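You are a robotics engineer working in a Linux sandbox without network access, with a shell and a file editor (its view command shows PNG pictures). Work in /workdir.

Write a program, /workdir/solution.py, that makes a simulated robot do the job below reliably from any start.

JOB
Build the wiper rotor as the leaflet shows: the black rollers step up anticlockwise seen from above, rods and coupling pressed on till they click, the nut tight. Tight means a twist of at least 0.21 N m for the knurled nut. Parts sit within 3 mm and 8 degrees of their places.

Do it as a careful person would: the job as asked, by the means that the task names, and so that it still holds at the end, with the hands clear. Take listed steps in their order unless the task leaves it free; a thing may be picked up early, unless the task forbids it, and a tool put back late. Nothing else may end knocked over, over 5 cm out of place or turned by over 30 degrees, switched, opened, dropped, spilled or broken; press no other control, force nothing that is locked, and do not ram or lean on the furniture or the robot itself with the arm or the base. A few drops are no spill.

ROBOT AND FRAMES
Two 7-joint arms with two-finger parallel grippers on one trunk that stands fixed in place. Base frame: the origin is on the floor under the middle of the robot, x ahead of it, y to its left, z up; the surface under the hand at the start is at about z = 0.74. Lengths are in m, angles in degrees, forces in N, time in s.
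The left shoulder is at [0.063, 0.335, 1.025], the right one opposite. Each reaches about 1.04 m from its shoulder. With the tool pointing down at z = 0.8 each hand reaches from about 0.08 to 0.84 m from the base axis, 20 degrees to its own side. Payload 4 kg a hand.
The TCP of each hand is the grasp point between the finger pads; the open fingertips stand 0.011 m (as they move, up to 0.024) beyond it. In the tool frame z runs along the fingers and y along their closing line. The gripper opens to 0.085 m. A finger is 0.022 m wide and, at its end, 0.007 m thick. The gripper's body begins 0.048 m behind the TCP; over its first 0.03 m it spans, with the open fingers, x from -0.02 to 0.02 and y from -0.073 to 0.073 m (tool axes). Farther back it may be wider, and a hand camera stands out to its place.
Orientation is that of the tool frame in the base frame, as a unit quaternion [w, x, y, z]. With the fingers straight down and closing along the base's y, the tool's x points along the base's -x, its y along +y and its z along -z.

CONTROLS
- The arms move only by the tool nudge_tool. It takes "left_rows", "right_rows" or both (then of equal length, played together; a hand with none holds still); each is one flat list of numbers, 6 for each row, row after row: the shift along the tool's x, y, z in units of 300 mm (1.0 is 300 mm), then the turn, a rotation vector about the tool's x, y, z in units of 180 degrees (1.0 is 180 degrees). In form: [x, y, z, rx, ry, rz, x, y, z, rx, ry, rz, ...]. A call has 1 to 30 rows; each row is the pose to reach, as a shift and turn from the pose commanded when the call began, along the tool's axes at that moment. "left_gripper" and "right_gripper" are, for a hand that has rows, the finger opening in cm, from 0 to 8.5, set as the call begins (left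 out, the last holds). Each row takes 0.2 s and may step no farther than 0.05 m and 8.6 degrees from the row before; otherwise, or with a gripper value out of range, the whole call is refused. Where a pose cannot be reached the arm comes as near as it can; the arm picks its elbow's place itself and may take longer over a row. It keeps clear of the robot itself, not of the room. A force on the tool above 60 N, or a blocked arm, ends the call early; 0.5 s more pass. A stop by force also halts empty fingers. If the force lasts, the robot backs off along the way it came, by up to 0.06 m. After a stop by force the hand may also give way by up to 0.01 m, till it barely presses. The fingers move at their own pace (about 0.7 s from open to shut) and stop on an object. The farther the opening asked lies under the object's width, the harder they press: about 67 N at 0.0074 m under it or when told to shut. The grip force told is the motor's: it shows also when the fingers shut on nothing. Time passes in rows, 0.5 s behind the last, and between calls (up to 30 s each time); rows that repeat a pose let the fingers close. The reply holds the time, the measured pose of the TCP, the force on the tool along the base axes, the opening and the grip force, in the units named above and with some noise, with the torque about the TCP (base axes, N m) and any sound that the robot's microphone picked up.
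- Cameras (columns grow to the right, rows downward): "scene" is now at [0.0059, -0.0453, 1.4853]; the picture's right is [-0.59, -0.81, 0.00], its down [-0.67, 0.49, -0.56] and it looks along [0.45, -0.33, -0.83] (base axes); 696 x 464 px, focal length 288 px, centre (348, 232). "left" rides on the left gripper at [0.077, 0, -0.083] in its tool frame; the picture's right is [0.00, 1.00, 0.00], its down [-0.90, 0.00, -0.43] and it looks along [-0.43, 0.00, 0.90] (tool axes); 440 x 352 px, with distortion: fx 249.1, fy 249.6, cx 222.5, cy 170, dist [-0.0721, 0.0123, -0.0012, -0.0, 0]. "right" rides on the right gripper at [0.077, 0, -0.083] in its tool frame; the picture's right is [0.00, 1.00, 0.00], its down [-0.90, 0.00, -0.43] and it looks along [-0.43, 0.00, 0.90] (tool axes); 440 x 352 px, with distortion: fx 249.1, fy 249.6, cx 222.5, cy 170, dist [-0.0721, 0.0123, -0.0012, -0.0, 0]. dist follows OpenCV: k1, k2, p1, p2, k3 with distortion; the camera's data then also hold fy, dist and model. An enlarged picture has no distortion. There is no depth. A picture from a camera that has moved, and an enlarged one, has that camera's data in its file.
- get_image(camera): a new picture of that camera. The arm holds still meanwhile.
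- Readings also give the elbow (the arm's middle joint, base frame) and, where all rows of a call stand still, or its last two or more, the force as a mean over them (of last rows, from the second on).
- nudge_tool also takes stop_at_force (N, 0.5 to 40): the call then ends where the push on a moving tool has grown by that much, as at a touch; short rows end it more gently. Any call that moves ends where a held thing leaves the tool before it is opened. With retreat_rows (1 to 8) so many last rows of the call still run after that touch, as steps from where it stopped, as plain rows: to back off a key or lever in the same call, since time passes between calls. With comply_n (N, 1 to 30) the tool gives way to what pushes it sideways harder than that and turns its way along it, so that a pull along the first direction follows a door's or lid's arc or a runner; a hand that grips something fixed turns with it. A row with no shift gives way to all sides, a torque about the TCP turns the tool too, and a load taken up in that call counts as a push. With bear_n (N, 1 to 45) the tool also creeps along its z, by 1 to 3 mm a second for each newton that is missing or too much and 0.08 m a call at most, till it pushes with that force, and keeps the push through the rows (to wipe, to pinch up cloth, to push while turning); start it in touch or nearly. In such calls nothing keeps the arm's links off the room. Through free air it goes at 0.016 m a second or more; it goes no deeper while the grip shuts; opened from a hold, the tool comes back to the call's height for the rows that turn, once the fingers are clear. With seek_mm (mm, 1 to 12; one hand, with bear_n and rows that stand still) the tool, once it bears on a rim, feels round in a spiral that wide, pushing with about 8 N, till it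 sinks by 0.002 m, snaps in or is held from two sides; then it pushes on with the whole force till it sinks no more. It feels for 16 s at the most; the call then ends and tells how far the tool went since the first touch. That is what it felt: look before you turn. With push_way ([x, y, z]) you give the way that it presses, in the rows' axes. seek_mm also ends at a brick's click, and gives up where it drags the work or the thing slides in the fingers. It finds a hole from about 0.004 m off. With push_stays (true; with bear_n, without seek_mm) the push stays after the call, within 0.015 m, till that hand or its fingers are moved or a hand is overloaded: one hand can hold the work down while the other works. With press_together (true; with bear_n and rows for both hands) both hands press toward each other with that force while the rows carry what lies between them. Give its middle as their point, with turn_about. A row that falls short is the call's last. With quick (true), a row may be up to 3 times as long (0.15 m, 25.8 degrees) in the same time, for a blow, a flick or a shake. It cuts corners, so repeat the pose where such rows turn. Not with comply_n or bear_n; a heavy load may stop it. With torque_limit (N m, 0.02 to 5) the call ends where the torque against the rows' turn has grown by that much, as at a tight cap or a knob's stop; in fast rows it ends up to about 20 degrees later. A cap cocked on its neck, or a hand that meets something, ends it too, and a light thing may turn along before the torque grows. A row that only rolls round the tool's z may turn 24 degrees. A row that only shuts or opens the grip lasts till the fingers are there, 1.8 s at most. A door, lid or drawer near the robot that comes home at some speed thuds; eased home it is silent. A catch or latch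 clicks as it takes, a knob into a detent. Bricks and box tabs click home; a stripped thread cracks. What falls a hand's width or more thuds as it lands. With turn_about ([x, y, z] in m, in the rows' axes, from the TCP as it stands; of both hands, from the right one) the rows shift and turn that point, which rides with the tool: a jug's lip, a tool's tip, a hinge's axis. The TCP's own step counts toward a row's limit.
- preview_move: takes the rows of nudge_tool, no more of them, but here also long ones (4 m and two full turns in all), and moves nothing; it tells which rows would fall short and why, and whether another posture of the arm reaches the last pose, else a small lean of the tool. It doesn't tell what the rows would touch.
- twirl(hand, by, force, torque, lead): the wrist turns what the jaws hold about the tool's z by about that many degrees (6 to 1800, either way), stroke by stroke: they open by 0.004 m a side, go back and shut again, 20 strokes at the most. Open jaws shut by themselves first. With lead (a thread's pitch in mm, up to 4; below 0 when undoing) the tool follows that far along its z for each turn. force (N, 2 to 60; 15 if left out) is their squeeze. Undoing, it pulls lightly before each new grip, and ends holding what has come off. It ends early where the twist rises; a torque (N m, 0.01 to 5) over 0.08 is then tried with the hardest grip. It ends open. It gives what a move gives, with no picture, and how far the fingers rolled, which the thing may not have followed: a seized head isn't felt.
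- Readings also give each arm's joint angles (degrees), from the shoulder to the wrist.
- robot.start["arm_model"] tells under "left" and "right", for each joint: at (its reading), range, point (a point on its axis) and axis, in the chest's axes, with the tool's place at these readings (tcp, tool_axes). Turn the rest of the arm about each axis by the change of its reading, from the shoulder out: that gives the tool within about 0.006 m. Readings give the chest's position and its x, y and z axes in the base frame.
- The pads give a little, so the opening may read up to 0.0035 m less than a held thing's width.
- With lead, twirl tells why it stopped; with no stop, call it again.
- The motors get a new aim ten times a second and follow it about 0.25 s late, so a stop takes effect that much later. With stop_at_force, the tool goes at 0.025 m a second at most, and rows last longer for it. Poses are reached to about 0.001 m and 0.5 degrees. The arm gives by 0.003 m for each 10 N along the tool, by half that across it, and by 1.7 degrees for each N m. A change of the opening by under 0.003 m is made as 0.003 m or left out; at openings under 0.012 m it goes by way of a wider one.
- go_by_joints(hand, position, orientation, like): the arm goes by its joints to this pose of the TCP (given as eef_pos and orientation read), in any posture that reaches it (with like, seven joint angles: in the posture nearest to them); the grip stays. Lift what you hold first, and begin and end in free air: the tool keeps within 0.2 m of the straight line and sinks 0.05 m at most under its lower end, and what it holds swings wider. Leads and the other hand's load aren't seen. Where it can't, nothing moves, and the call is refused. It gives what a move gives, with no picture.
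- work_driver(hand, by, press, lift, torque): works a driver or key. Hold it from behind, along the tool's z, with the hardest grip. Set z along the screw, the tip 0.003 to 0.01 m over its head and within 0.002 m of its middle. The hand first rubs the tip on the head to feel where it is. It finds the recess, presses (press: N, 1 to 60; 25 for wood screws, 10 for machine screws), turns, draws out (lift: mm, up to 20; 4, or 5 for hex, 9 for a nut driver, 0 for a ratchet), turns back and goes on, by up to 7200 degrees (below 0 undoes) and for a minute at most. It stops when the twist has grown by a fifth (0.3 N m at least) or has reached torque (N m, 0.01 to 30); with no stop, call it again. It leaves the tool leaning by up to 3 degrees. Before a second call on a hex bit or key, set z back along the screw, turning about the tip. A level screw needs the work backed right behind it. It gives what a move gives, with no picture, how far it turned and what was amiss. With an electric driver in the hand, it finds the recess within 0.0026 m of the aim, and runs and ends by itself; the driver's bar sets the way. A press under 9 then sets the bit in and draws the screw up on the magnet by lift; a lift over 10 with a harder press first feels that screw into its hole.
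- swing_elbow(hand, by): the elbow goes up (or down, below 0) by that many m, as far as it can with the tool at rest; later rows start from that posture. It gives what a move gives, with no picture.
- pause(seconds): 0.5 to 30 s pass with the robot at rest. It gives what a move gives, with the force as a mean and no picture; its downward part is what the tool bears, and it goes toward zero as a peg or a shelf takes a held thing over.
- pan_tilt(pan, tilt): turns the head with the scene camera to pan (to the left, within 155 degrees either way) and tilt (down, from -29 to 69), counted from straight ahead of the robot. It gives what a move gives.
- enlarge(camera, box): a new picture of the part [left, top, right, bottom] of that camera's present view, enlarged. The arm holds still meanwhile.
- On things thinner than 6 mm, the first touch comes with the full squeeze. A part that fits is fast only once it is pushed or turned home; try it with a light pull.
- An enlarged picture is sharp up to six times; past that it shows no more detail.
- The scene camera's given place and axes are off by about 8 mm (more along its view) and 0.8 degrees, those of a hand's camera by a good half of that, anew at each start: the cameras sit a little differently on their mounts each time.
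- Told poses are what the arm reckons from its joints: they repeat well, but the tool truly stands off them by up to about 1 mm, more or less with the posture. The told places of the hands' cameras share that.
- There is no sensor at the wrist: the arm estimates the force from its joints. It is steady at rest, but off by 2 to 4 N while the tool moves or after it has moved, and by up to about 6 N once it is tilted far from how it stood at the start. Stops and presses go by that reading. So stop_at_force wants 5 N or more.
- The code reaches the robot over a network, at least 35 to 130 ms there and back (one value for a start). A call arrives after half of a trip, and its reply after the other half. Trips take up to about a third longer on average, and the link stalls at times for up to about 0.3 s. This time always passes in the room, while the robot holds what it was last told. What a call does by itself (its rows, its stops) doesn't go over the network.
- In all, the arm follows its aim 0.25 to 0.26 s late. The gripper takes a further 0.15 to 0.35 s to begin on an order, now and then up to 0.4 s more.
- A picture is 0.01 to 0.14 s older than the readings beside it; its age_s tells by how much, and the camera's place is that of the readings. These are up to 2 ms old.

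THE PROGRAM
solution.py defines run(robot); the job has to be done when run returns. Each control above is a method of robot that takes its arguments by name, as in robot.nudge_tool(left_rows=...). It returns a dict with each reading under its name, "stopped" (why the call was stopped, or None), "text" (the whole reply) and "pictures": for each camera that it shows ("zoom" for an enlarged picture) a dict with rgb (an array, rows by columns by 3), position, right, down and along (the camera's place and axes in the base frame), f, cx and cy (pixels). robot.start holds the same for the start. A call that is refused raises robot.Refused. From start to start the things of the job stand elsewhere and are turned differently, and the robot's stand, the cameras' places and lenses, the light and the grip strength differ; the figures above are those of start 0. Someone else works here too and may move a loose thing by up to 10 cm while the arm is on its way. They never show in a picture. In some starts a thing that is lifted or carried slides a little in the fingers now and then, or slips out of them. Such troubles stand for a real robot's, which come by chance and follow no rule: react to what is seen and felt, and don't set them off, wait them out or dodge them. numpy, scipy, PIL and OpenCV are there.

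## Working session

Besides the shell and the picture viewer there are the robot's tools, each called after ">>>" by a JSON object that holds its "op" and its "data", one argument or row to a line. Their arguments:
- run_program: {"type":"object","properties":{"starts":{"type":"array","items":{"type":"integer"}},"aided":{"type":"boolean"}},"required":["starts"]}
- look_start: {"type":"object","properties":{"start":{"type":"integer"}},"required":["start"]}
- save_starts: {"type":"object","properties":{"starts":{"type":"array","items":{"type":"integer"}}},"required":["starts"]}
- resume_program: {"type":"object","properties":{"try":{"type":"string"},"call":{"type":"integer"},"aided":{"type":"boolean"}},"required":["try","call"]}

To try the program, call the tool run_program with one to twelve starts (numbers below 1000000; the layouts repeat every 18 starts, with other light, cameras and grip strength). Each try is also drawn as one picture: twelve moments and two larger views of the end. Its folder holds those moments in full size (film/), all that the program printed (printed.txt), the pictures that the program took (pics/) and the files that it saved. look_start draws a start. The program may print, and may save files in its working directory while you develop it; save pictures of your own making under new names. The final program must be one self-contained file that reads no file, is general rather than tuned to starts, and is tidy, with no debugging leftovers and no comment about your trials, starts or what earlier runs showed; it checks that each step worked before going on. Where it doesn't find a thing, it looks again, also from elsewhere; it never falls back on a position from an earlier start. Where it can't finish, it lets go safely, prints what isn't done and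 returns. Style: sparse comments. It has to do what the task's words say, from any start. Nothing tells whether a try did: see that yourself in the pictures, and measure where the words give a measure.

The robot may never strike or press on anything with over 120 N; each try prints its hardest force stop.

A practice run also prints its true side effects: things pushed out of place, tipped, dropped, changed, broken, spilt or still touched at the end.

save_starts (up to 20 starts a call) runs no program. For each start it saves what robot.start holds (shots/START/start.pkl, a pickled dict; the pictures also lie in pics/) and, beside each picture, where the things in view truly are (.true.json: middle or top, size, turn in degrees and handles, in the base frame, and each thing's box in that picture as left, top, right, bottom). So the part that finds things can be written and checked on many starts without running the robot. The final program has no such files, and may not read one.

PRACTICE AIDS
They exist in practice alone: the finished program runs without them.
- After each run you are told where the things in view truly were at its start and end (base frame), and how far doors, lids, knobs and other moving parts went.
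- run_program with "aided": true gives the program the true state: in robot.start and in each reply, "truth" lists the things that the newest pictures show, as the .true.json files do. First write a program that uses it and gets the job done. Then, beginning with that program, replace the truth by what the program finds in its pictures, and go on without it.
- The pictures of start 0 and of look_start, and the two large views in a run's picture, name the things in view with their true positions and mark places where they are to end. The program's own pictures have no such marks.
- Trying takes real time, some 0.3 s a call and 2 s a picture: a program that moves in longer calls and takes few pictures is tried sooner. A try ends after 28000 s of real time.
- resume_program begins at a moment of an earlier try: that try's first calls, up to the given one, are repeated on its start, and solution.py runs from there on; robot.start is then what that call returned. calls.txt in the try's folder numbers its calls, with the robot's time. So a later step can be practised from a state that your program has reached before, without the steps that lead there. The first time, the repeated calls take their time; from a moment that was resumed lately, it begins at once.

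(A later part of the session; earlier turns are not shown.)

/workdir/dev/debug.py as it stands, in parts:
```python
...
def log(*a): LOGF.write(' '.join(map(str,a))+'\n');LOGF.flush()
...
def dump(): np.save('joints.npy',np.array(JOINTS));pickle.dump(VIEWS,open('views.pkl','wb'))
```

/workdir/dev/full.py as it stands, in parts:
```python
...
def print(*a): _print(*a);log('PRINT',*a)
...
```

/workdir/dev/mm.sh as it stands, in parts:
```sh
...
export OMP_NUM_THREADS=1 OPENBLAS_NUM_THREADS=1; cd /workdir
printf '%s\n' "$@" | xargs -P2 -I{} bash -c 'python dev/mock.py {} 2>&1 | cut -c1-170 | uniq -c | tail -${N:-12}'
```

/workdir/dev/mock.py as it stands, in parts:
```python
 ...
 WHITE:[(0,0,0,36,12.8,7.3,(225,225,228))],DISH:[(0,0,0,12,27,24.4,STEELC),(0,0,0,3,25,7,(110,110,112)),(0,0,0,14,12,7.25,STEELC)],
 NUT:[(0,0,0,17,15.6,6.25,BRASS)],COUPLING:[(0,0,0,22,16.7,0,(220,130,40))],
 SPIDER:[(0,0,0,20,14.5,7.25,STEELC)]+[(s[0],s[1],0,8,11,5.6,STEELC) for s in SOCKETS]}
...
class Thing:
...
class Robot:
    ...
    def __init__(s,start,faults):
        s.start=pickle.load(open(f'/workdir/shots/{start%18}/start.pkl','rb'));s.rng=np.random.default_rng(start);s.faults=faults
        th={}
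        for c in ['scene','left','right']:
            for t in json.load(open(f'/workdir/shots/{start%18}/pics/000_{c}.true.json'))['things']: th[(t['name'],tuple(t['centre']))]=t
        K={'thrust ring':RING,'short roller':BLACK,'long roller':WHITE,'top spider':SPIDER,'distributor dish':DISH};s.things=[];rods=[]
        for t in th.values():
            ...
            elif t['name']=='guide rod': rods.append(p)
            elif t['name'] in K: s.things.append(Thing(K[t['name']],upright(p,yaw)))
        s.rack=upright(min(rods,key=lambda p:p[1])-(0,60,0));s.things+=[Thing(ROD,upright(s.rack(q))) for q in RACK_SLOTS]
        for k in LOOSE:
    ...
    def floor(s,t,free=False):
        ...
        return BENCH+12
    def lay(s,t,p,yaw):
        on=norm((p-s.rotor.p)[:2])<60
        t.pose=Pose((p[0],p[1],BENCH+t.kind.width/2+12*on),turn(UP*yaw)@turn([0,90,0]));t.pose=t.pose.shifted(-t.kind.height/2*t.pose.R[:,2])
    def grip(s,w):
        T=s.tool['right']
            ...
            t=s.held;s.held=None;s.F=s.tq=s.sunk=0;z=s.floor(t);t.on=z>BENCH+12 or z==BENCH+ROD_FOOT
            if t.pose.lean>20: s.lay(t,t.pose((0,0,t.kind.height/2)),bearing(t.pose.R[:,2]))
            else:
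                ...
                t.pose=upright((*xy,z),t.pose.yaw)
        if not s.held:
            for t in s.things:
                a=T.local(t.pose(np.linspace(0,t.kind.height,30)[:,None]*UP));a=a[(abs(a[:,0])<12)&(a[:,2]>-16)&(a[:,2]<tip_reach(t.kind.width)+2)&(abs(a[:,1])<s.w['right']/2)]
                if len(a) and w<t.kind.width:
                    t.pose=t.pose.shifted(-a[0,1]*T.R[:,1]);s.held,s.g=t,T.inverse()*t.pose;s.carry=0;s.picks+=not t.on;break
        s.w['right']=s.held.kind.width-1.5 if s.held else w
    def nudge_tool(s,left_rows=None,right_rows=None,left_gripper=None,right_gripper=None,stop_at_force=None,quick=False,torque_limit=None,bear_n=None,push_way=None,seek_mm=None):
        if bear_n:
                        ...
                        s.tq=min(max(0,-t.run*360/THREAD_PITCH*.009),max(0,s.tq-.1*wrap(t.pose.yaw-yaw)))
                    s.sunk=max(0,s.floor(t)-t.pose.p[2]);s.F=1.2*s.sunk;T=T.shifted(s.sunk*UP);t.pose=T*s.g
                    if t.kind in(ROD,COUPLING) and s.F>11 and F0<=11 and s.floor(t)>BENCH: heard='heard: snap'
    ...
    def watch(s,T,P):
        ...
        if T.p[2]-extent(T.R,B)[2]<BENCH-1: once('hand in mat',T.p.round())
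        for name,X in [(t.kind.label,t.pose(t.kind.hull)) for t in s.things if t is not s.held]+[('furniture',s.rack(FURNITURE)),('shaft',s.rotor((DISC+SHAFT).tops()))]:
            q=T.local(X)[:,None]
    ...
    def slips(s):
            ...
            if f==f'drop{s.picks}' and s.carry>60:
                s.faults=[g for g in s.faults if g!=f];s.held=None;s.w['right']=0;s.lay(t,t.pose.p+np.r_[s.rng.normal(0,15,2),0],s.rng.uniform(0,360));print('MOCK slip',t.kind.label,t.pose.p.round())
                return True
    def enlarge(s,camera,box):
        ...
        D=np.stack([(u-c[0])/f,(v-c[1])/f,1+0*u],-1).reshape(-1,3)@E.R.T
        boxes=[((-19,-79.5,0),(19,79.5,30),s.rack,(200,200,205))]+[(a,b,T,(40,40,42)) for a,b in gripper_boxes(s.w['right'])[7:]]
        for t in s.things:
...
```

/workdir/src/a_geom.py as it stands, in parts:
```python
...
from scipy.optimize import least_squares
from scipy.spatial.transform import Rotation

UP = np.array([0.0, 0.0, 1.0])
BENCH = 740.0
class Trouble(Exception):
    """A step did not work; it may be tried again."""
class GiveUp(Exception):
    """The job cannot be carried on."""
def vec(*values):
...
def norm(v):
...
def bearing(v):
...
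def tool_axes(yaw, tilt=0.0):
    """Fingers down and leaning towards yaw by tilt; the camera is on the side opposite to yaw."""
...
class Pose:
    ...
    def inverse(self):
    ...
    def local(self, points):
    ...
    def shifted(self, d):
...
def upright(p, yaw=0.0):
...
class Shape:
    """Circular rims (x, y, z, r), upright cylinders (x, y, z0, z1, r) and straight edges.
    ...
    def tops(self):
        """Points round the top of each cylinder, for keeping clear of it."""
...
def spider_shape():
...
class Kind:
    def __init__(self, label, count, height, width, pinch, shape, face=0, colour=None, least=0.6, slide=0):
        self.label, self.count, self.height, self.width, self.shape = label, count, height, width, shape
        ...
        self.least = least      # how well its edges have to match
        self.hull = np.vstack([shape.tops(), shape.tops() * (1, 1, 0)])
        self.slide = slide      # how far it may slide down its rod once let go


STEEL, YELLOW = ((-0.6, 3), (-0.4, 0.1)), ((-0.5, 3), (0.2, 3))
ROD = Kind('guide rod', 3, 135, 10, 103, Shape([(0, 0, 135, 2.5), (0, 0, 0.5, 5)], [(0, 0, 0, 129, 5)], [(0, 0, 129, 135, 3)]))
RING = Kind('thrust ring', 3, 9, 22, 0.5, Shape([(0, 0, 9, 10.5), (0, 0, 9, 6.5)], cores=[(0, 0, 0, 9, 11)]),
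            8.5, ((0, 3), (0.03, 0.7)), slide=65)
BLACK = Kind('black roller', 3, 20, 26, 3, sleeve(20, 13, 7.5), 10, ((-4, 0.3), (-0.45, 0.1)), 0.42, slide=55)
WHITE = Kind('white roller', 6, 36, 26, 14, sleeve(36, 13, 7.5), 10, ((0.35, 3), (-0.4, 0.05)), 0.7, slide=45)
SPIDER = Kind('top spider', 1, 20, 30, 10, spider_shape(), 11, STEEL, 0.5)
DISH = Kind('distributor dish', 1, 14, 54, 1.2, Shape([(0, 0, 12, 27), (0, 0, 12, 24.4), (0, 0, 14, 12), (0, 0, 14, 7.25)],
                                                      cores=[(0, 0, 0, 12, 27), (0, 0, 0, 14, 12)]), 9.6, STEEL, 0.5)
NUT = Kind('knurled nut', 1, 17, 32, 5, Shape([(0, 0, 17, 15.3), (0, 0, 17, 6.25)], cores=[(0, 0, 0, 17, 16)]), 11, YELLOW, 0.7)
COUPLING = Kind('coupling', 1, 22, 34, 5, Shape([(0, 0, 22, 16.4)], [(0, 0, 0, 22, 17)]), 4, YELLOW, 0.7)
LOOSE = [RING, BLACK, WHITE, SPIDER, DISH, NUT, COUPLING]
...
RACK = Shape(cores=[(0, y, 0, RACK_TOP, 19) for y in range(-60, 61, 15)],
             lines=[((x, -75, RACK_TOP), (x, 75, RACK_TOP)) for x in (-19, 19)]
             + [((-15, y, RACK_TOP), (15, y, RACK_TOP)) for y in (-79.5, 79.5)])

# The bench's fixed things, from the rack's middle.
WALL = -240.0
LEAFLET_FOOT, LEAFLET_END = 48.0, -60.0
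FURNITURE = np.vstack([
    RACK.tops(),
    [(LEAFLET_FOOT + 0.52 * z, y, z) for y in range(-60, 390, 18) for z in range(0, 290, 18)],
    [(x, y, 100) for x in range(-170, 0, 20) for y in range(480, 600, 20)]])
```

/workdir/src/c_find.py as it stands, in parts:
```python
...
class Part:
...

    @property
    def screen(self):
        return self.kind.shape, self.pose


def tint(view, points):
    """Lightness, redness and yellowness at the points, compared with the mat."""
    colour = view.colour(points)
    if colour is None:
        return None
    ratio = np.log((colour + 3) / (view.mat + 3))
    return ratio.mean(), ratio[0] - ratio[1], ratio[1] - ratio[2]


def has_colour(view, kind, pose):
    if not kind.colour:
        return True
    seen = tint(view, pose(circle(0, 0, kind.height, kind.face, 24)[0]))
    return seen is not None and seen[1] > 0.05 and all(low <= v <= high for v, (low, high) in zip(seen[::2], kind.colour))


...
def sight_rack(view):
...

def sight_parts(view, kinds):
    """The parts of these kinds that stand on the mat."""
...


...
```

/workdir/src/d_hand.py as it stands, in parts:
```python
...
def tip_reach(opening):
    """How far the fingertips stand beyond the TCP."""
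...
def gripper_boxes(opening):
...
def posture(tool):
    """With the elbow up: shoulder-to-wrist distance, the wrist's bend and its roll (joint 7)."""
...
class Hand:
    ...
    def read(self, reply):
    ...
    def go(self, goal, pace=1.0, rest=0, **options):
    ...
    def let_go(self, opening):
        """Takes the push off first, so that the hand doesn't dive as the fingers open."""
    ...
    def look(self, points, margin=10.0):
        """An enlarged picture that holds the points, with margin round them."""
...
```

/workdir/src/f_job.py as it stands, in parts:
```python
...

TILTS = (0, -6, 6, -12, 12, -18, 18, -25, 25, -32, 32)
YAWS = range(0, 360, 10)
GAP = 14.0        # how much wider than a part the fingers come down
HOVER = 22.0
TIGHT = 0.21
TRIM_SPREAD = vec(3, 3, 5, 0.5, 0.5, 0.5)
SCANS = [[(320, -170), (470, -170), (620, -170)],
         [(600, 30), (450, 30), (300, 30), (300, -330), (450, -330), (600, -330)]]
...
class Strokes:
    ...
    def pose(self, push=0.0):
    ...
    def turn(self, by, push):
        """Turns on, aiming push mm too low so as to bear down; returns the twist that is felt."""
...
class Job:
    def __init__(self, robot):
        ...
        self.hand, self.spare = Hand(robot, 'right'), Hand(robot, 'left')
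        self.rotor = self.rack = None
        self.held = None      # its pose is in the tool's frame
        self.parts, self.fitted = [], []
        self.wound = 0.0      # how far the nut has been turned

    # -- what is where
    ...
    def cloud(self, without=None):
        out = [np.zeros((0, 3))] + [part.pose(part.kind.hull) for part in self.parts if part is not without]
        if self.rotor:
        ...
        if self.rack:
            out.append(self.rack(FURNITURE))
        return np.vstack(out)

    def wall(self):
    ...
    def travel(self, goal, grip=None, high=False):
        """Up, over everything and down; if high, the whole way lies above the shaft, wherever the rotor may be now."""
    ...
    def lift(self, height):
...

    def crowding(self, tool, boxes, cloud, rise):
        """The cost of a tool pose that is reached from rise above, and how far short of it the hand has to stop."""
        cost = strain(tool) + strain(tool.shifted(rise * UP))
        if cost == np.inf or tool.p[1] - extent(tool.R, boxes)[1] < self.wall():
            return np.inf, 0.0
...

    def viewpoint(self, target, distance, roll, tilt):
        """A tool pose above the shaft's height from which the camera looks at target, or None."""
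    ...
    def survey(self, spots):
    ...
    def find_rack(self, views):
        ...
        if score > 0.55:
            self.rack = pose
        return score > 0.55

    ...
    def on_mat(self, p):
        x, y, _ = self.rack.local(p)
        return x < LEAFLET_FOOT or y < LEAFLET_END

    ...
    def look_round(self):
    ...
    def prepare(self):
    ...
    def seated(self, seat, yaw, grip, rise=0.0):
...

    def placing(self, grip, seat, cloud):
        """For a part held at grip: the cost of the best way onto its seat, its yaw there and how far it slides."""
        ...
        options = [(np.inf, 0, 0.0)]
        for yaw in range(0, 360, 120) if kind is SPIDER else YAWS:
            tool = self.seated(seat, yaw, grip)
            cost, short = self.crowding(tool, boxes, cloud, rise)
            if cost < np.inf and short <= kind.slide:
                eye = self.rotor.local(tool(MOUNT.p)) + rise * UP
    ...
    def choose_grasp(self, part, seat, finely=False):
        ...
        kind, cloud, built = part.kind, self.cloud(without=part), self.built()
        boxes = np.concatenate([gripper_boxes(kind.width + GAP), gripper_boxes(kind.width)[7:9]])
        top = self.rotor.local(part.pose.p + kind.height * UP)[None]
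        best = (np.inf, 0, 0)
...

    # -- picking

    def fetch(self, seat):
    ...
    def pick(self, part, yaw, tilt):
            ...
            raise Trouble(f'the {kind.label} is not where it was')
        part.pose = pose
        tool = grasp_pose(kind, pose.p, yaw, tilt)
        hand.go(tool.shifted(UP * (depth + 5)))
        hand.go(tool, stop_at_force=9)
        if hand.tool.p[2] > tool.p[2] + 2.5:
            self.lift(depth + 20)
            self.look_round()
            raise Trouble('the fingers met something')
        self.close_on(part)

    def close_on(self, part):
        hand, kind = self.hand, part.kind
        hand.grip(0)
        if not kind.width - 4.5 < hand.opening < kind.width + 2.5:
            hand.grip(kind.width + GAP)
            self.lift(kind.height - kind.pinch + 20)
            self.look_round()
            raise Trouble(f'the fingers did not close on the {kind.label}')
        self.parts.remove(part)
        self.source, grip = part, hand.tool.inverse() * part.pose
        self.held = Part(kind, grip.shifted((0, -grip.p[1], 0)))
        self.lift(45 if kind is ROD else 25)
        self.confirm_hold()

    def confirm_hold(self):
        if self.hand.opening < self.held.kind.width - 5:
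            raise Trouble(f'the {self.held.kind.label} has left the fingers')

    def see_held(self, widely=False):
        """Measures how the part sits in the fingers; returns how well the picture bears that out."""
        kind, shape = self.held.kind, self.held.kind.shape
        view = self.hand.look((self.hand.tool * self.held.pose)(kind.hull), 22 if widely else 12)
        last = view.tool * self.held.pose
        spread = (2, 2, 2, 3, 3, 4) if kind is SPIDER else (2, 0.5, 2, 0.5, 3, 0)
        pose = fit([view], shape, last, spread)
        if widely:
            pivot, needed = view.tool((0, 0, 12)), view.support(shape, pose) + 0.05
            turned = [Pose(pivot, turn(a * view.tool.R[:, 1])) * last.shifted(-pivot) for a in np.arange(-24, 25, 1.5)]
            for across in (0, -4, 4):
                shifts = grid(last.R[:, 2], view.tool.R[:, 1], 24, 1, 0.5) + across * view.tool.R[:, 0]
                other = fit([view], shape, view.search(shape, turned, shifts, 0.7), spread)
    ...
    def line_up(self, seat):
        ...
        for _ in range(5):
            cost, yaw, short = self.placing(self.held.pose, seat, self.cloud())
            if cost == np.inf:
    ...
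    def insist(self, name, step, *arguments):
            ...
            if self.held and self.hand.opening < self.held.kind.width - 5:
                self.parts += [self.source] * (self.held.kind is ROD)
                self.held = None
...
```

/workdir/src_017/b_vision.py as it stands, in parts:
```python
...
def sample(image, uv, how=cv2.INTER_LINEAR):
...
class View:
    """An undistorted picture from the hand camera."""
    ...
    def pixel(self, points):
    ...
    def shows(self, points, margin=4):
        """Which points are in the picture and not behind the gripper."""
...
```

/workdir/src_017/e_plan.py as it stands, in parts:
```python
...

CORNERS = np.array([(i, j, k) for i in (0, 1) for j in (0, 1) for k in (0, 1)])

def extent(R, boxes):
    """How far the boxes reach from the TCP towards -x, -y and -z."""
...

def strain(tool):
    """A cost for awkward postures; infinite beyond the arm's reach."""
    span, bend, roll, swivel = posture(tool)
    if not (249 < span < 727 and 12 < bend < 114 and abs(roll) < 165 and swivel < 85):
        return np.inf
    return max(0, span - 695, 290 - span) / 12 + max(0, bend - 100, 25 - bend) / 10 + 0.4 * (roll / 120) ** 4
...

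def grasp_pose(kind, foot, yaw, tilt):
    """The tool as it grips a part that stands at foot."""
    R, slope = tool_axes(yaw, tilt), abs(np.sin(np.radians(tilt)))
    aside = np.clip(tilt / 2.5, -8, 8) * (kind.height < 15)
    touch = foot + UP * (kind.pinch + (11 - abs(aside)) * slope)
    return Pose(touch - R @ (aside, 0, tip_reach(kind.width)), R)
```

```bash
cd /workdir && python - <<'EOF'
def sub(s,a,b,n=1):
    assert s.count(a)>=1,a
    return s.replace(a,b) if n==0 else s.replace(a,b,n)
p='src/a_geom.py';s=open(p).read()
s=sub(s,'''face=0, colour=None, least=0.6, slide=0):''','''face=0, colour=None, least=0.6, slide=0, underside=None):''')
s=sub(s,'''        self.hull = np.vstack([shape.tops(), shape.tops() * (1, 1, 0)])
        self.slide = slide      # how far it may slide down its rod once let go
''','''        self.slide = slide      # how far it may slide down its rod once let go
        self.keyed = underside is not None
        self.hull = np.vstack([shape.tops(), shape.tops() * (1, 1, 0)])
        top = [rim for rim in shape.rims if rim[2] > 1]
        bottom = [(0, 0, 0, r) for r in (underside if self.keyed else [rim[3] for rim in top])]
        self.tumbled = Shape(top + bottom, shape.walls or shape.cores[:1], shape.cores)

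    def at_rest(self, spot, yaw, lean):
        """Its pose over spot when it stands (lean 0), lies (90) or is upside down (180)."""
        R = turn(UP * yaw) @ turn([0, lean, 0])
        return Pose(spot + UP * (self.width if lean == 90 else self.height) / 2 - R[:, 2] * self.height / 2, R)
''')
s=sub(s,'''[(0, 0, 129, 135, 3)]))''','''[(0, 0, 129, 135, 3)]),
           underside=[5])''')
s=sub(s,"spider_shape(), 11, STEEL, 0.5)","spider_shape(), 11, STEEL, 0.5, underside=[7.25])")
s=sub(s,"(0, 0, 0, 14, 12)]), 9.6, STEEL, 0.5)","(0, 0, 0, 14, 12)]),\n            9.6, STEEL, 0.5, underside=[27, 7.25])")
s=sub(s,"[(0, 0, 0, 22, 17)]), 4, YELLOW, 0.7)","[(0, 0, 0, 22, 17)]), 4, YELLOW, 0.7,\n                underside=[16.4, 5.3])")
a=s.index("# The bench's fixed things")
s=s[:a]+'''# From the rack's middle: the wall, the logger and the places where a part may be put down.
WALL = -240.0
LOGGER = np.array([(x, y, 100) for x in range(-170, 0, 20) for y in range(480, 600, 20)], float)
SPOTS = np.array([(x, y, 0) for x in range(-370, -60, 30) for y in range(-160, 360, 30)], float)
# From the right end of its foot.
LEAFLET = np.array([(0.52 * z - 4, y, z) for y in range(-8, 450, 18) for z in range(0, 290, 18)])
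'''
open(p,'w').write(s)

p='src/c_find.py';s=open(p).read()
s=sub(s,'''    @property
    def screen(self):
        return self.kind.shape, self.pose
''','''    @property
    def rest(self):
        return 90 * round(self.pose.lean / 90)

    @property
    def screen(self):
        return self.kind.tumbled if self.rest else self.kind.shape, self.pose

    @property
    def middle(self):
        return self.pose(self.kind.height / 2 * UP)

    @property
    def points(self):
        levels = np.linspace(0, 1, 2 + self.kind.height // 14 * bool(self.rest))
        return self.pose(np.vstack([self.kind.shape.tops() * (1, 1, t) for t in levels]))

    def reversed(self):
        return Part(self.kind, self.pose * Pose(self.kind.height * UP, turn([0, 180, 0])), self.merit)
''')
s=sub(s,'''def sight_parts(''','''def sight_leaflet(views, rack):
    """The right end of the leaflet's foot, where paper begins behind the rack."""
    along = np.arange(200, -180, -3.0)

    def paper(line, depth):
        points, votes = line(np.c_[depth + 0 * along, along, 0 * along]), 0 * along
        for view in views:
            colour = sample(view.rgb, view.pixel(points)[None])[0].astype(float)
            votes += view.shows(points) * np.sign(colour[:, 0] - 1.8 * view.mat[0])
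        return np.sign(votes)

    best = (60, rack * upright((35, -110, 0)))
    for line in (rack * upright((x, 0, 0), yaw) for x in range(25, 85, 3) for yaw in range(-6, 7, 3)):
        gain = np.cumsum(2 * paper(line, 4) - paper(line, -4))
        if gain.max() > best[0]:
            best = (gain.max(), line * upright((0, along[gain.argmax()], 0)))
    return best[1]


def sight_parts(''')
open(p,'w').write(s)

p='src/e_plan.py';s=open(p).read()
s=sub(s,'''def strain(tool):
    """A cost for awkward postures; infinite beyond the arm's reach."""
    span, bend, roll, swivel = posture(tool)
    if not (249 < span < 727 and 12 < bend < 114 and abs(roll) < 165 and swivel < 85):
''','''def strain(tool, spare):
    """A cost for awkward postures; infinite unless the arm reaches them with that much to spare."""
    span, bend, roll, swivel = posture(tool)
    if min(span - 246, 730 - span, 2 * (bend - 11), 2 * (115.5 - bend), 168 - abs(roll), 88 - swivel) < spare:
''')
s=sub(s,'''def grasp_pose(kind, foot, yaw, tilt):
    """The tool as it grips a part that stands at foot."""
    R, slope = tool_axes(yaw, tilt), abs(np.sin(np.radians(tilt)))
    aside = np.clip(tilt / 2.5, -8, 8) * (kind.height < 15)
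    touch = foot + UP * (kind.pinch + (11 - abs(aside)) * slope)
    return Pose(touch - R @ (aside, 0, tip_reach(kind.width)), R)
''','''def grasp_pose(kind, foot, yaw, tilt, pinch=None):
    """The tool as it grips a part that stands at foot."""
    R, slope = tool_axes(yaw, tilt), abs(np.sin(np.radians(tilt)))
    aside = np.clip(tilt / 2.5, -8, 8) * (kind.height < 15 and not pinch)
    touch = foot + UP * ((pinch or kind.pinch) + (11 - abs(aside)) * slope)
    return Pose(touch - R @ (aside, 0, tip_reach(kind.width)), R)


def fallen_grasp(part, yaw, tilt):
    kind = part.kind
    half = (kind.width if part.rest == 90 else kind.height) / 2
    middle = part.pose(100 * UP) if kind is ROD else part.middle
    return grasp_pose(kind, middle - half * UP, yaw, tilt, max(0.5, half - 10))


def open_boxes(kind):
    """The room that the gripper takes as it opens or shuts round such a part."""
    return np.concatenate([gripper_boxes(kind.width + GAP), gripper_boxes(kind.width)[7:9]])


def landings(kind, grip, rest):
    """The ways to let go of a part held at grip so that it settles in that rest, as (cost, tool pose over the origin)."""
    half, across = (kind.width / 2, kind.height / 2) if rest == 90 else (kind.height / 2, kind.width / 2)
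    out = []
    for tilt in LEANS:
        R = tool_axes(0, tilt)
        part = Part(kind, Pose(R=R) * grip)
        height = max(-part.pose(kind.hull)[:, 2].min(), extent(R, open_boxes(kind))[2] + 0.5)
        off, fall = abs(part.pose.lean - rest), height + part.middle[2] - half
        if off <= max(2.6, np.degrees(np.arctan2(across, half)) - 15) and fall < 10:
            out.append((off / 12 + fall / 4 + abs(tilt) / 15, Pose(height * UP - part.middle * (1, 1, 0), R)))
    return sorted(out, key=lambda way: way[0])


def distance(points, cloud):
    """How far each point is from the cloud, seen from above."""
    return cKDTree(cloud[:, :2]).query(points[:, :2])[0]
''')
s=sub(s,'''CORNERS = ''','''TILTS = (0, -6, 6, -12, 12, -18, 18, -25, 25, -32, 32)
LEANS = range(-60, 46, 5)       # the tilts for turning a fallen part
YAWS = range(0, 360, 10)
GAP = 14.0                      # how much wider than a part the fingers come down
CORNERS = ''')
open(p,'w').write(s)
p='src/a_geom.py';s=open(p).read()
s=sub(s,"from scipy.spatial.transform","from scipy.spatial import cKDTree\nfrom scipy.spatial.transform")
open(p,'w').write(s)

p='src/f_job.py';s=open(p).read()
s=sub(s,'''TILTS = (0, -6, 6, -12, 12, -18, 18, -25, 25, -32, 32)
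YAWS = range(0, 360, 10)
GAP = 14.0        # how much wider than a part the fingers come down
''','')
s=sub(s,"self.rotor = self.rack = None","self.rotor = self.rack = self.leaflet = None")
s=sub(s,"        self.parts, self.fitted = [], []\n","        self.parts, self.fitted = [], []\n        self.slot = None      # where the last rod stood in the rack\n")
s=sub(s,"[part.pose(part.kind.hull) for part in self.parts if part is not without]","[part.points for part in self.parts if part is not without]")
s=sub(s,"out.append(self.rack(FURNITURE))","out += [self.rack(RACK.tops()), self.rack(LOGGER), self.leaflet(LEAFLET)]")
s=sub(s,"            self.rack = pose\n","            self.rack, self.leaflet = pose, sight_leaflet(views, pose)\n")
s=sub(s,'''        x, y, _ = self.rack.local(p)
        return x < LEAFLET_FOOT or y < LEAFLET_END''','''        return self.leaflet.local(p)[:2].min() < 0''')
s=sub(s,'''    def crowding(self, tool, boxes, cloud, rise):''','''    def crowding(self, tool, boxes, cloud, rise, spare=3):''')
s=sub(s,'''        cost = strain(tool) + strain(tool.shifted(rise * UP))
        if cost == np.inf or tool.p[1] - extent(tool.R, boxes)[1] < self.wall():''','''        cost = strain(tool, spare) + strain(tool.shifted(rise * UP), spare)
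        if cost == np.inf or tool.p[1] - extent(tool.R, boxes)[1] < self.wall() + spare - 3:''')
s=sub(s,'''    def placing(self, grip, seat, cloud):''','''    def placing(self, grip, seat, cloud, spare=3):''')
s=sub(s,'''        for yaw in range(0, 360, 120) if kind is SPIDER else YAWS:
            tool = self.seated(seat, yaw, grip)
            cost, short = self.crowding(tool, boxes, cloud, rise)
            if cost < np.inf and short <= kind.slide:''','''        for yaw in range(0, 360, 120 if kind is SPIDER else 10 if spare else 5):
            tool = self.seated(seat, yaw, grip)
            cost, short = self.crowding(tool, boxes, cloud, rise, spare)
            if cost < np.inf and short <= kind.slide * (1 if spare else 1.1):''')
s=sub(s,'''        boxes = np.concatenate([gripper_boxes(kind.width + GAP), gripper_boxes(kind.width)[7:9]])
        top = self''','''        boxes, top = open_boxes(kind), self''')
s=sub(s,'''    # -- picking
''','''    def choose_turn(self, part, seat):
        """For a fallen part, the grip that lets it be turned a quarter; failing that, one to lay it elsewhere."""
        kind, cloud, options = part.kind, self.cloud(without=part), [(np.inf, None, None)]
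        for way in [part] if kind.keyed else [part, part.reversed()]:
            for yaw in bearing(way.pose.R[:, 2]) + vec(0, 180) if part.rest == 90 else range(0, 360, 20):
                for tilt in LEANS:
                    tool = fallen_grasp(way, yaw, tilt)
                    cost, short = self.crowding(tool, open_boxes(kind), cloud, 55)
                    if cost == np.inf or short:
                        continue
                    grip = tool.inverse() * way.pose
                    if kind is ROD:
                        onward = self.placing(grip, seat, cloud)[0] if tilt < -40 and grip.R[0, 2] < 0 else np.inf
                    else:
                        onward = min([c for c, _ in landings(kind, grip, part.rest - 90)], default=np.inf)
                    options.append((cost + abs(tilt) / 15 + min(onward, 50), tool, way.pose))
        return min(options, key=lambda option: option[0])

    def choose_landing(self, rest):
        """The tool pose that leaves the held part on a free spot in that rest, handy for the next grip; or None."""
        kind, grip, cloud = self.held.kind, self.held.pose, self.cloud()
        boxes, spots = open_boxes(kind), self.rack(SPOTS)
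        room = distance(spots, cloud) - kind.width / 2
        costs = np.linalg.norm(spots - self.hand.tool.p, axis=1) / 200 + np.maximum(0, 60 - room) / 20
        best = (np.inf, None)
        for first, landing in landings(kind, grip, rest)[:3]:
            for i in np.argsort(costs):
                for yaw in range(0, 360, 20) if room[i] > 20 and first + costs[i] < best[0] else ():
                    tool = upright(spots[i], yaw) * landing
                    part = Part(kind, tool * grip)
                    cost, short = self.crowding(tool, boxes, cloud, 55)
                    cost += first + costs[i]
                    if short or cost >= best[0] or distance(part.points, cloud).min() < 20:
                        continue
                    if rest:
                        way = bearing(part.pose.R[:, 2])
                        grips = [(way, -55)] + [(way + 180, 30)] * (kind is not ROD)
                        onward = [self.crowding(fallen_grasp(part, *g), boxes, cloud, 55) for g in grips]
                        cost += min([c for c, short in onward if not short], default=20)
                    best = min(best, (cost, tool), key=lambda option: option[0])
        return best[1]

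    # -- picking
''')
s=sub(s,'''        part.pose = pose
        tool = grasp_pose(kind, pose.p, yaw, tilt)
        hand.go(tool.shifted(UP * (depth + 5)))
        hand.go(tool, stop_at_force=9)
        if hand.tool.p[2] > tool.p[2] + 2.5:
            self.lift(depth + 20)
            self.look_round()
            raise Trouble('the fingers met something')
        self.close_on(part)

    def close_on(self, part):
        hand, kind = self.hand, part.kind
        hand.grip(0)
        if not kind.width - 4.5 < hand.opening < kind.width + 2.5:
            hand.grip(kind.width + GAP)
            self.lift(kind.height - kind.pinch + 20)
            self.look_round()
            raise Trouble(f'the fingers did not close on the {kind.label}')
        self.parts.remove(part)
        self.source, grip = part, hand.tool.inverse() * part.pose
        self.held = Part(kind, grip.shifted((0, -grip.p[1], 0)))
        self.lift(45 if kind is ROD else 25)
        self.confirm_hold()
''','''        part.pose = pose
        if kind is ROD:
            self.slot = pose.p
        tool = grasp_pose(kind, pose.p, yaw, tilt)
        hand.go(tool.shifted(UP * (depth + 5)))
        self.take(part, tool)

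    def take(self, part, tool):
        """Comes down to the tool pose, closes on the part and lifts it."""
        hand, kind = self.hand, part.kind
        hand.go(tool, stop_at_force=9)
        if hand.tool.p[2] < tool.p[2] + 2.5:
            hand.grip(0)
        if not kind.width - 4.5 < hand.opening < kind.width + 2.5:
            hand.grip(kind.width + GAP)
            self.lift(50)
            self.look_round()
            raise Trouble(f'the fingers did not get hold of the {kind.label}')
        self.parts.remove(part)
        grip = hand.tool.inverse() * part.pose
        self.held = Part(kind, grip.shifted((0, -grip.p[1], 0)), merit=part.rest == 0)
        self.lift(45 if kind is ROD else 25)
        self.confirm_hold()

    def put_down(self, rests=(0, 90)):
        """Stands the held part on a free spot if the grip allows, or else lays it there."""
        hand, kind = self.hand, self.held.kind
        for rest in rests:
            tool = self.choose_landing(rest)
            if tool:
                break
        else:
            raise GiveUp(f'there is no place for the {kind.label}')
        self.travel(tool.shifted(25 * UP))
        hand.go(tool, stop_at_force=6)
        self.confirm_hold()
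        left = Part(kind, hand.tool * self.held.pose)
        yaw = bearing(left.pose.R[:, 2]) if rest else left.pose.yaw
        hand.let_go(kind.width + GAP)
        self.held = None
        self.parts.append(Part(kind, kind.at_rest(vec(*left.middle[:2], BENCH), yaw, rest)))
        self.lift(50)
''')
s=sub(s,"self.placing(self.held.pose, seat, self.cloud())","self.placing(self.held.pose, seat, self.cloud(), spare=0)")
s=sub(s,"self.parts += [self.source] * (self.held.kind is ROD)","self.parts += [Part(ROD, upright(self.slot))] * (self.held.kind is ROD)")
open(p,'w').write(s)
p='dev/mock.py';s=open(p).read()
s=sub(s,"('furniture',s.rack(FURNITURE))","('furniture',np.vstack([s.rack(RACK.tops()),s.leaf(LEAFLET)]))")
s=sub(s,"s.things+=[Thing(ROD,","s.leaf=s.rack*upright((50,-45,0));s.things+=[Thing(ROD,")
s=sub(s,"s.rack,(200,200,205))]","s.rack,(200,200,205)),((0,0,0),(1,420,300),s.leaf*Pose(R=turn([0,27.5,0])),(235,230,225))]")
s=sub(s,"if t.pose.lean>20: s.lay(t,t.pose((0,0,t.kind.height/2)),bearing(t.pose.R[:,2]))","""cone=np.degrees(np.arctan2(t.kind.width,t.kind.height));ln=t.pose.lean
            if ln>max(cone,5): s.lay(t,t.pose((0,0,t.kind.height/2)),bearing(t.pose.R[:,2]),180 if ln>180-cone else 90)
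            elif ln>4 and not t.on: t.pose=upright((*t.pose((0,0,t.kind.height/2))[:2],BENCH),0)""")
a=s.index("    def lay(s");b=s.index("    def grip(s")
s=s[:a]+'''    def lay(s,t,p,yaw,lean=90):
        on=norm((p-s.rotor.p)[:2])<60
        t.pose=t.kind.at_rest(vec(p[0],p[1],BENCH+12*on),yaw,0 if lean==180 and not t.kind.keyed else lean)
'''+s[b:]
s=sub(s,"if not s.held:\n            for t in s.things:","if not s.held:\n            for t in s.things:")
s=sub(s,"t.pose=t.pose.shifted(-a[0,1]*T.R[:,1]);s.held","t.pose=t.pose.shifted(-a[0,1]*T.R[:,1])\n                    if t.pose.lean>45 and not t.kind.keyed and (T.R.T@t.pose.R[:,2])[2]>0: t.pose=t.pose*Pose(t.kind.height*UP,turn([0,180,0]))\n                    s.held")
s=sub(s,"s.sunk=max(0,s.floor(t)-t.pose.p[2])","s.sunk=max(0,s.floor(t)-t.pose(t.kind.hull)[:,2].min())")
s=sub(s,"COUPLING:[(0,0,0,22,16.7,0,(220,130,40))]","COUPLING:[(0,0,0,22,16.7,5.3,(220,130,40)),(0,0,15,22,6,0,(220,130,40))]")
s=sub(s,"s.rng.uniform(0,360));print","s.rng.uniform(0,360),180 if 'flip' in s.faults else 90);print")
open(p,'w').write(s)
EOF
cat > dev/e9.py <<'EOF'
def lay_some(job, kinds):
    for kind in kinds:
        done=False
        for part in [p for p in job.parts if p.kind is kind and not p.rest]:
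            cloud=job.cloud(without=part);opts=[]
            for tilt in ((30,35) if kind in(ROD,DISH) else (35,30,-45,-50)):
                for yaw in YAWS:
                    c,sh=job.crowding(grasp_pose(kind,part.pose.p,yaw,tilt,None if kind is ROD else 3),open_boxes(kind),cloud,55)
                    g=grasp_pose(kind,part.pose.p,yaw,tilt).inverse()*part.pose
                    if c<np.inf and not sh and landings(kind,g,90): opts.append((c,yaw,tilt))
            if opts:
                log('== lay',kind.label,part.pose.p,min(opts))
                try:
                    job.pick(part,*min(opts)[1:]);job.put_down((90,));log('laid',job.parts[-1].middle,bearing(job.parts[-1].pose.R[:,2]))
                except (Trouble,GiveUp) as e:
                    print(kind.label,e)
                    if job.held: job.hand.grip(60);job.held=None
                break
        else: print('no grip',kind.label)
def run(robot):
    job=Job(robot)
    try:
        job.prepare()
        log('leaflet',job.rack.local(job.leaflet.p),job.leaflet.yaw)
        lay_some(job,[ROD,WHITE,BLACK,COUPLING,NUT,RING,DISH,ROD])
        n=len(VIEWS);job.survey(SCANS[0]+SCANS[1][:3]);log('survey',n,len(VIEWS))
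        for part in [p for p in job.parts if p.rest]:
            k=0
            for roll,tilt in ((0,-25),(70,0),(-70,0),(0,0)):
                g=job.viewpoint(part.middle,210,roll,tilt)
                if g and k<2:
                    job.travel(g);job.hand.look(part.points,25);k+=1;log('close',part.kind.label,len(VIEWS)-1)
        pickle.dump([(p.kind.label,p.pose.p,p.pose.R) for p in job.parts]+[(n,getattr(job,n).p,getattr(job,n).R) for n in('rotor','rack','leaflet')],open('state.pkl','wb'))
    except Exception: print(traceback.format_exc()[-800:])
    dump()
EOF
dev/build.sh dev/debug.py dev/full.py dev/e9.py && dev/mm.sh 2 12; grep -h "leaflet\|== lay\|laid" mock/{2,12}/log.txt | cut -c1-150
cat > /tmp/t.py <<'EOF'
exec(open('/workdir/dev/load.py').read())
seen=set()
for d in sorted(glob.glob('runs/01[478]_start*'))[::-1]:
    s=int(d.split('start')[1])
    if s in seen: continue
    seen.add(s)
    V=pickle.load(open(d+'/views.pkl','rb'));vs=[View(v[1],V[-1][2]) for v in V[:6]]
    for v in vs: v.boxes=np.delete(gripper_boxes(85),range(1,7),0)
    sc,rack=max((sight_rack(v) for v in vs),key=lambda f:f[0]);t=time.time()
    L=sight_leaflet(vs,rack);print(s,rack.local(L.p)[:2].round(),round(L.yaw),round(time.time()-t,1),end=' | ')
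EOF
python /tmp/t.py
```

```text
      1 no grip distributor dish
      1 MOCK end 12 on 0 / 19 t 358 jumps 66 calls 141 pics 44 real 35
      1 MOCK end 2 on 0 / 19 t 395 jumps 71 calls 157 pics 47 real 42
leaflet [ 49. -46.  -0.] 0.20110133554040882
== lay guide rod [ 674.7 -184.7  740. ] (0.07100786484721117, 280, 35)
laid [603.7 105.1 745. ] 159.99999851047173
== lay white roller [347.4 158.3 740. ] (0.006519165925494167, 190, 30)
laid [484.   14.6 753. ] 120.00000040305751
== lay black roller [494.8  97.8 740. ] (0.02947240411649526, 150, 35)
laid [453.7 104.5 753. ] -39.99999999719878
== lay coupling [ 600.9 -396.   740. ] (0.023958859174473258, 310, 35)
laid [ 605.5 -404.9  757. ] 100.00000021329825
== lay knurled nut [ 379.5 -287.   740. ] (3.0662740299597494e-09, 190, 35)
laid [ 455.  -255.5  756. ] 80.0000001376909
== lay thrust ring [640.5  18.1 740. ] (0.08979370283075111, 310, 35)
laid [ 545.2 -315.1  751. ] 60.00000006663788
== lay distributor dish [ 558.1 -222.9  740. ] (3.417512190963812e-06, 200, 30)
laid [ 485.5 -405.3  767. ] 60.00000050921261
== lay guide rod [ 674.9 -244.7  740. ] (0.05846768266242252, 270, 35)
laid [ 514.9 -225.2  745. ] 120.00000090219073
leaflet [ 52. -49.  -0.] 0.3687647234158298
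== lay guide rod [ 674.7 -284.9  740. ] (0.0590235624947727, 100, 35)
laid [482.8   3.8 745. ] 120.00000326421369
== lay white roller [562.6  18.7 740. ] (0.03019500852373883, 140, 35)
laid [602.8   4.6 753. ] -80.00000082099524
== lay black roller [ 318.9 -116.5  740. ] (7.321423082728114e-12, 220, 35)
laid [ 423.6 -116.5  753. ] -59.999999942375815
== lay coupling [ 543.6 -484.   740. ] (8.235509759035181e-05, 180, 30)
laid [ 515.9 -476.   757. ] 59.999999817478255
== lay knurled nut [ 415.2 -422.8  740. ] (8.634560550999308e-08, 170, 35)
laid [ 425.5 -416.5  756. ] 40.00000014298645
== lay thrust ring [363.6   7.9 740. ] (7.294026665497106e-09, 230, 35)
laid [302.8   2.7 751. ] 119.99999986729074
== lay guide rod [ 675.  -344.9  740. ] (0.05472654935509242, 260, 35)
laid [423.  -26.5 745. ] 119.9999997399021
9 [40. 11.] 0 0.4 | 7 [43.  8.] 3 0.4 | 4 [ 58. -55.] 0 0.4 | 10 [ 52. -40.] 0 0.4 | 1 [ 52. -52.] 0 0.4 | 0 [34. -1.] 0 0.4 | 6 [ 52. -25.] 0 0.4 | 3 [  55. -118.] 3 0.4 | 15 [ 62. -79.] 4 0.4 | 8 [ 52. -43.] 0 0.4 | 14 [ 46. -34.] 0 0.4 | 
```

>>> {"op": "run_program", "data": {
  "starts": [2,12,11]
}}

```text
start 2: the program ran to its end; ended at 458 s after 213 calls; force stops 0; side effects: none; picture: runs/019_start2/film.png
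truly, at the start (base frame, m): rotor shaft middle [0.565, -0.095, 0.836], turned 12.0 degrees; thrust ring middle [0.391, -0.033, 0.744], turned 34.0 degrees; short roller middle [0.495, 0.098, 0.75], turned -29.0 degrees; long roller middle [0.547, 0.068, 0.758], turned 123.0 degrees; long roller middle [0.299, -0.385, 0.758], turned -51.0 degrees; thrust ring middle [0.641, 0.018, 0.744], turned 24.0 degrees; long roller middle [0.277, 0.014, 0.758], turned -105.0 degrees; short roller middle [0.375, 0.084, 0.75], turned -72.0 degrees; long roller middle [0.279, -0.054, 0.758], turned -1.0 degrees; thrust ring middle [0.311, 0.077, 0.744], turned -13.0 degrees; long roller middle [0.348, 0.159, 0.758], turned 2.0 degrees; long roller middle [0.296, -0.208, 0.758], turned 21.0 degrees; short roller middle [0.378, -0.372, 0.75], turned 13.0 degrees; top spider middle [0.401, -0.13, 0.75], turned 118.0 degrees; distributor dish middle [0.558, -0.223, 0.747], turned 10.0 degrees; guide rod middle [0.675, -0.185, 0.807], turned -90.0 degrees
truly, at the end (base frame, m): rotor shaft middle [0.565, -0.095, 0.836], turned 12.0 degrees; thrust ring middle [0.395, -0.014, 0.751], turned -148.0 degrees; short roller middle [0.454, 0.104, 0.753], turned -130.0 degrees; long roller middle [0.547, 0.068, 0.758], turned 123.0 degrees; long roller middle [0.299, -0.385, 0.758], turned -51.0 degrees; thrust ring middle [0.641, 0.018, 0.744], turned 24.0 degrees; long roller middle [0.277, 0.014, 0.758], turned -105.0 degrees; short roller middle [0.375, 0.084, 0.75], turned -72.0 degrees; long roller middle [0.279, -0.054, 0.758], turned -1.0 degrees; thrust ring middle [0.311, 0.077, 0.744], turned -13.0 degrees; long roller middle [0.484, 0.012, 0.753], turned -151.0 degrees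; long roller middle [0.296, -0.208, 0.758], turned 21.0 degrees; short roller middle [0.378, -0.372, 0.75], turned 13.0 degrees; top spider middle [0.401, -0.13, 0.75], turned 118.0 degrees; distributor dish middle [0.482, -0.225, 0.767], turned -170.0 degrees; guide rod middle [0.605, 0.105, 0.745], turned 70.0 degrees

start 12: the program ran to its end; ended at 491 s after 221 calls; force stops 0; side effects: none; picture: runs/019_start12/film.png
truly, at the start (base frame, m): rotor shaft middle [0.55, -0.142, 0.836], turned 89.0 degrees; thrust ring middle [0.364, 0.008, 0.744], turned 159.0 degrees; short roller middle [0.52, -0.289, 0.75], turned -38.0 degrees; long roller middle [0.377, -0.222, 0.758], turned 162.0 degrees; long roller middle [0.361, -0.057, 0.758], turned 152.0 degrees; thrust ring middle [0.664, -0.114, 0.744], turned -46.0 degrees; long roller middle [0.434, -0.213, 0.758], turned 72.0 degrees; short roller middle [0.317, -0.115, 0.75], turned 154.0 degrees; long roller middle [0.563, 0.019, 0.758], turned 146.0 degrees; thrust ring middle [0.565, -0.355, 0.744], turned -105.0 degrees; long roller middle [0.284, -0.164, 0.758], turned -163.0 degrees; long roller middle [0.467, -0.31, 0.758], turned 49.0 degrees; short roller middle [0.294, -0.262, 0.75], turned -41.0 degrees; top spider middle [0.387, -0.514, 0.75], turned 10.0 degrees; distributor dish middle [0.625, -0.466, 0.747], turned 100.0 degrees; guide rod middle [0.675, -0.285, 0.807], turned -90.0 degrees
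truly, at the end (base frame, m): rotor shaft middle [0.55, -0.142, 0.836], turned 89.0 degrees; thrust ring middle [0.364, 0.008, 0.744], turned 159.0 degrees; short roller middle [0.52, -0.289, 0.75], turned -38.0 degrees; long roller middle [0.377, -0.222, 0.758], turned 162.0 degrees; long roller middle [0.361, -0.057, 0.758], turned 152.0 degrees; thrust ring middle [0.664, -0.114, 0.744], turned -46.0 degrees; long roller middle [0.434, -0.213, 0.758], turned 72.0 degrees; short roller middle [0.317, -0.115, 0.75], turned 154.0 degrees; long roller middle [0.563, 0.019, 0.758], turned 146.0 degrees; thrust ring middle [0.59, -0.409, 0.744], turned -105.0 degrees; long roller middle [0.284, -0.164, 0.758], turned -163.0 degrees; long roller middle [0.516, -0.444, 0.753], turned -28.0 degrees; short roller middle [0.424, -0.349, 0.753], turned 170.0 degrees; top spider middle [0.387, -0.514, 0.75], turned 10.0 degrees; distributor dish middle [0.514, -0.474, 0.767], turned 150.0 degrees; guide rod middle [0.487, 0.006, 0.745], turned -150.0 degrees
thrust ring the thrust ring is not where it was

start 11: the program ran to its end; ended at 364 s after 172 calls; force stops 0; side effects: none; picture: runs/019_start11/film.png
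truly, at the start (base frame, m): rotor shaft middle [0.516, -0.183, 0.836], turned 161.0 degrees; thrust ring middle [0.513, 0.057, 0.744], turned 112.0 degrees; short roller middle [0.212, -0.048, 0.75], turned -122.0 degrees; long roller middle [0.393, -0.075, 0.758], turned 96.0 degrees; long roller middle [0.382, 0.006, 0.758], turned 68.0 degrees; thrust ring middle [0.594, -0.05, 0.744], turned 62.0 degrees; long roller middle [0.321, -0.148, 0.758], turned 86.0 degrees; short roller middle [0.284, 0.044, 0.75], turned -42.0 degrees; long roller middle [0.522, -0.014, 0.758], turned -59.0 degrees; thrust ring middle [0.269, -0.224, 0.744], turned 114.0 degrees; long roller middle [0.443, 0.036, 0.758], turned -45.0 degrees; long roller middle [0.332, -0.036, 0.758], turned -97.0 degrees; short roller middle [0.392, -0.149, 0.75], turned -160.0 degrees; top spider middle [0.407, -0.433, 0.75], turned 159.0 degrees; distributor dish middle [0.272, -0.411, 0.747], turned 11.0 degrees; guide rod middle [0.625, -0.185, 0.807], turned -90.0 degrees
truly, at the end (base frame, m): rotor shaft middle [0.513, -0.283, 0.836], turned 159.0 degrees; thrust ring middle [0.513, 0.057, 0.744], turned 112.0 degrees; short roller middle [0.212, -0.048, 0.75], turned -122.0 degrees; long roller middle [0.393, -0.075, 0.758], turned 96.0 degrees; long roller middle [0.382, 0.006, 0.758], turned 68.0 degrees; thrust ring middle [0.537, 0.107, 0.744], turned -145.0 degrees; long roller middle [0.375, 0.105, 0.753], turned 50.0 degrees; short roller middle [0.284, 0.044, 0.75], turned -42.0 degrees; long roller middle [0.522, -0.014, 0.758], turned -59.0 degrees; thrust ring middle [0.269, -0.224, 0.744], turned 114.0 degrees; long roller middle [0.443, 0.036, 0.758], turned -45.0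 degrees; long roller middle [0.332, -0.036, 0.758], turned -97.0 degrees; short roller middle [0.464, -0.134, 0.753], turned -150.0 degrees; top spider middle [0.407, -0.433, 0.75], turned 159.0 degrees; distributor dish middle [0.373, -0.226, 0.767], turned 170.0 degrees; guide rod middle [0.554, -0.135, 0.745], turned -170.0 degrees
calibrating the camera: the rotor is not where it was
no grip coupling
no grip knurled nut
guide rod the hand fell short of its goal
```

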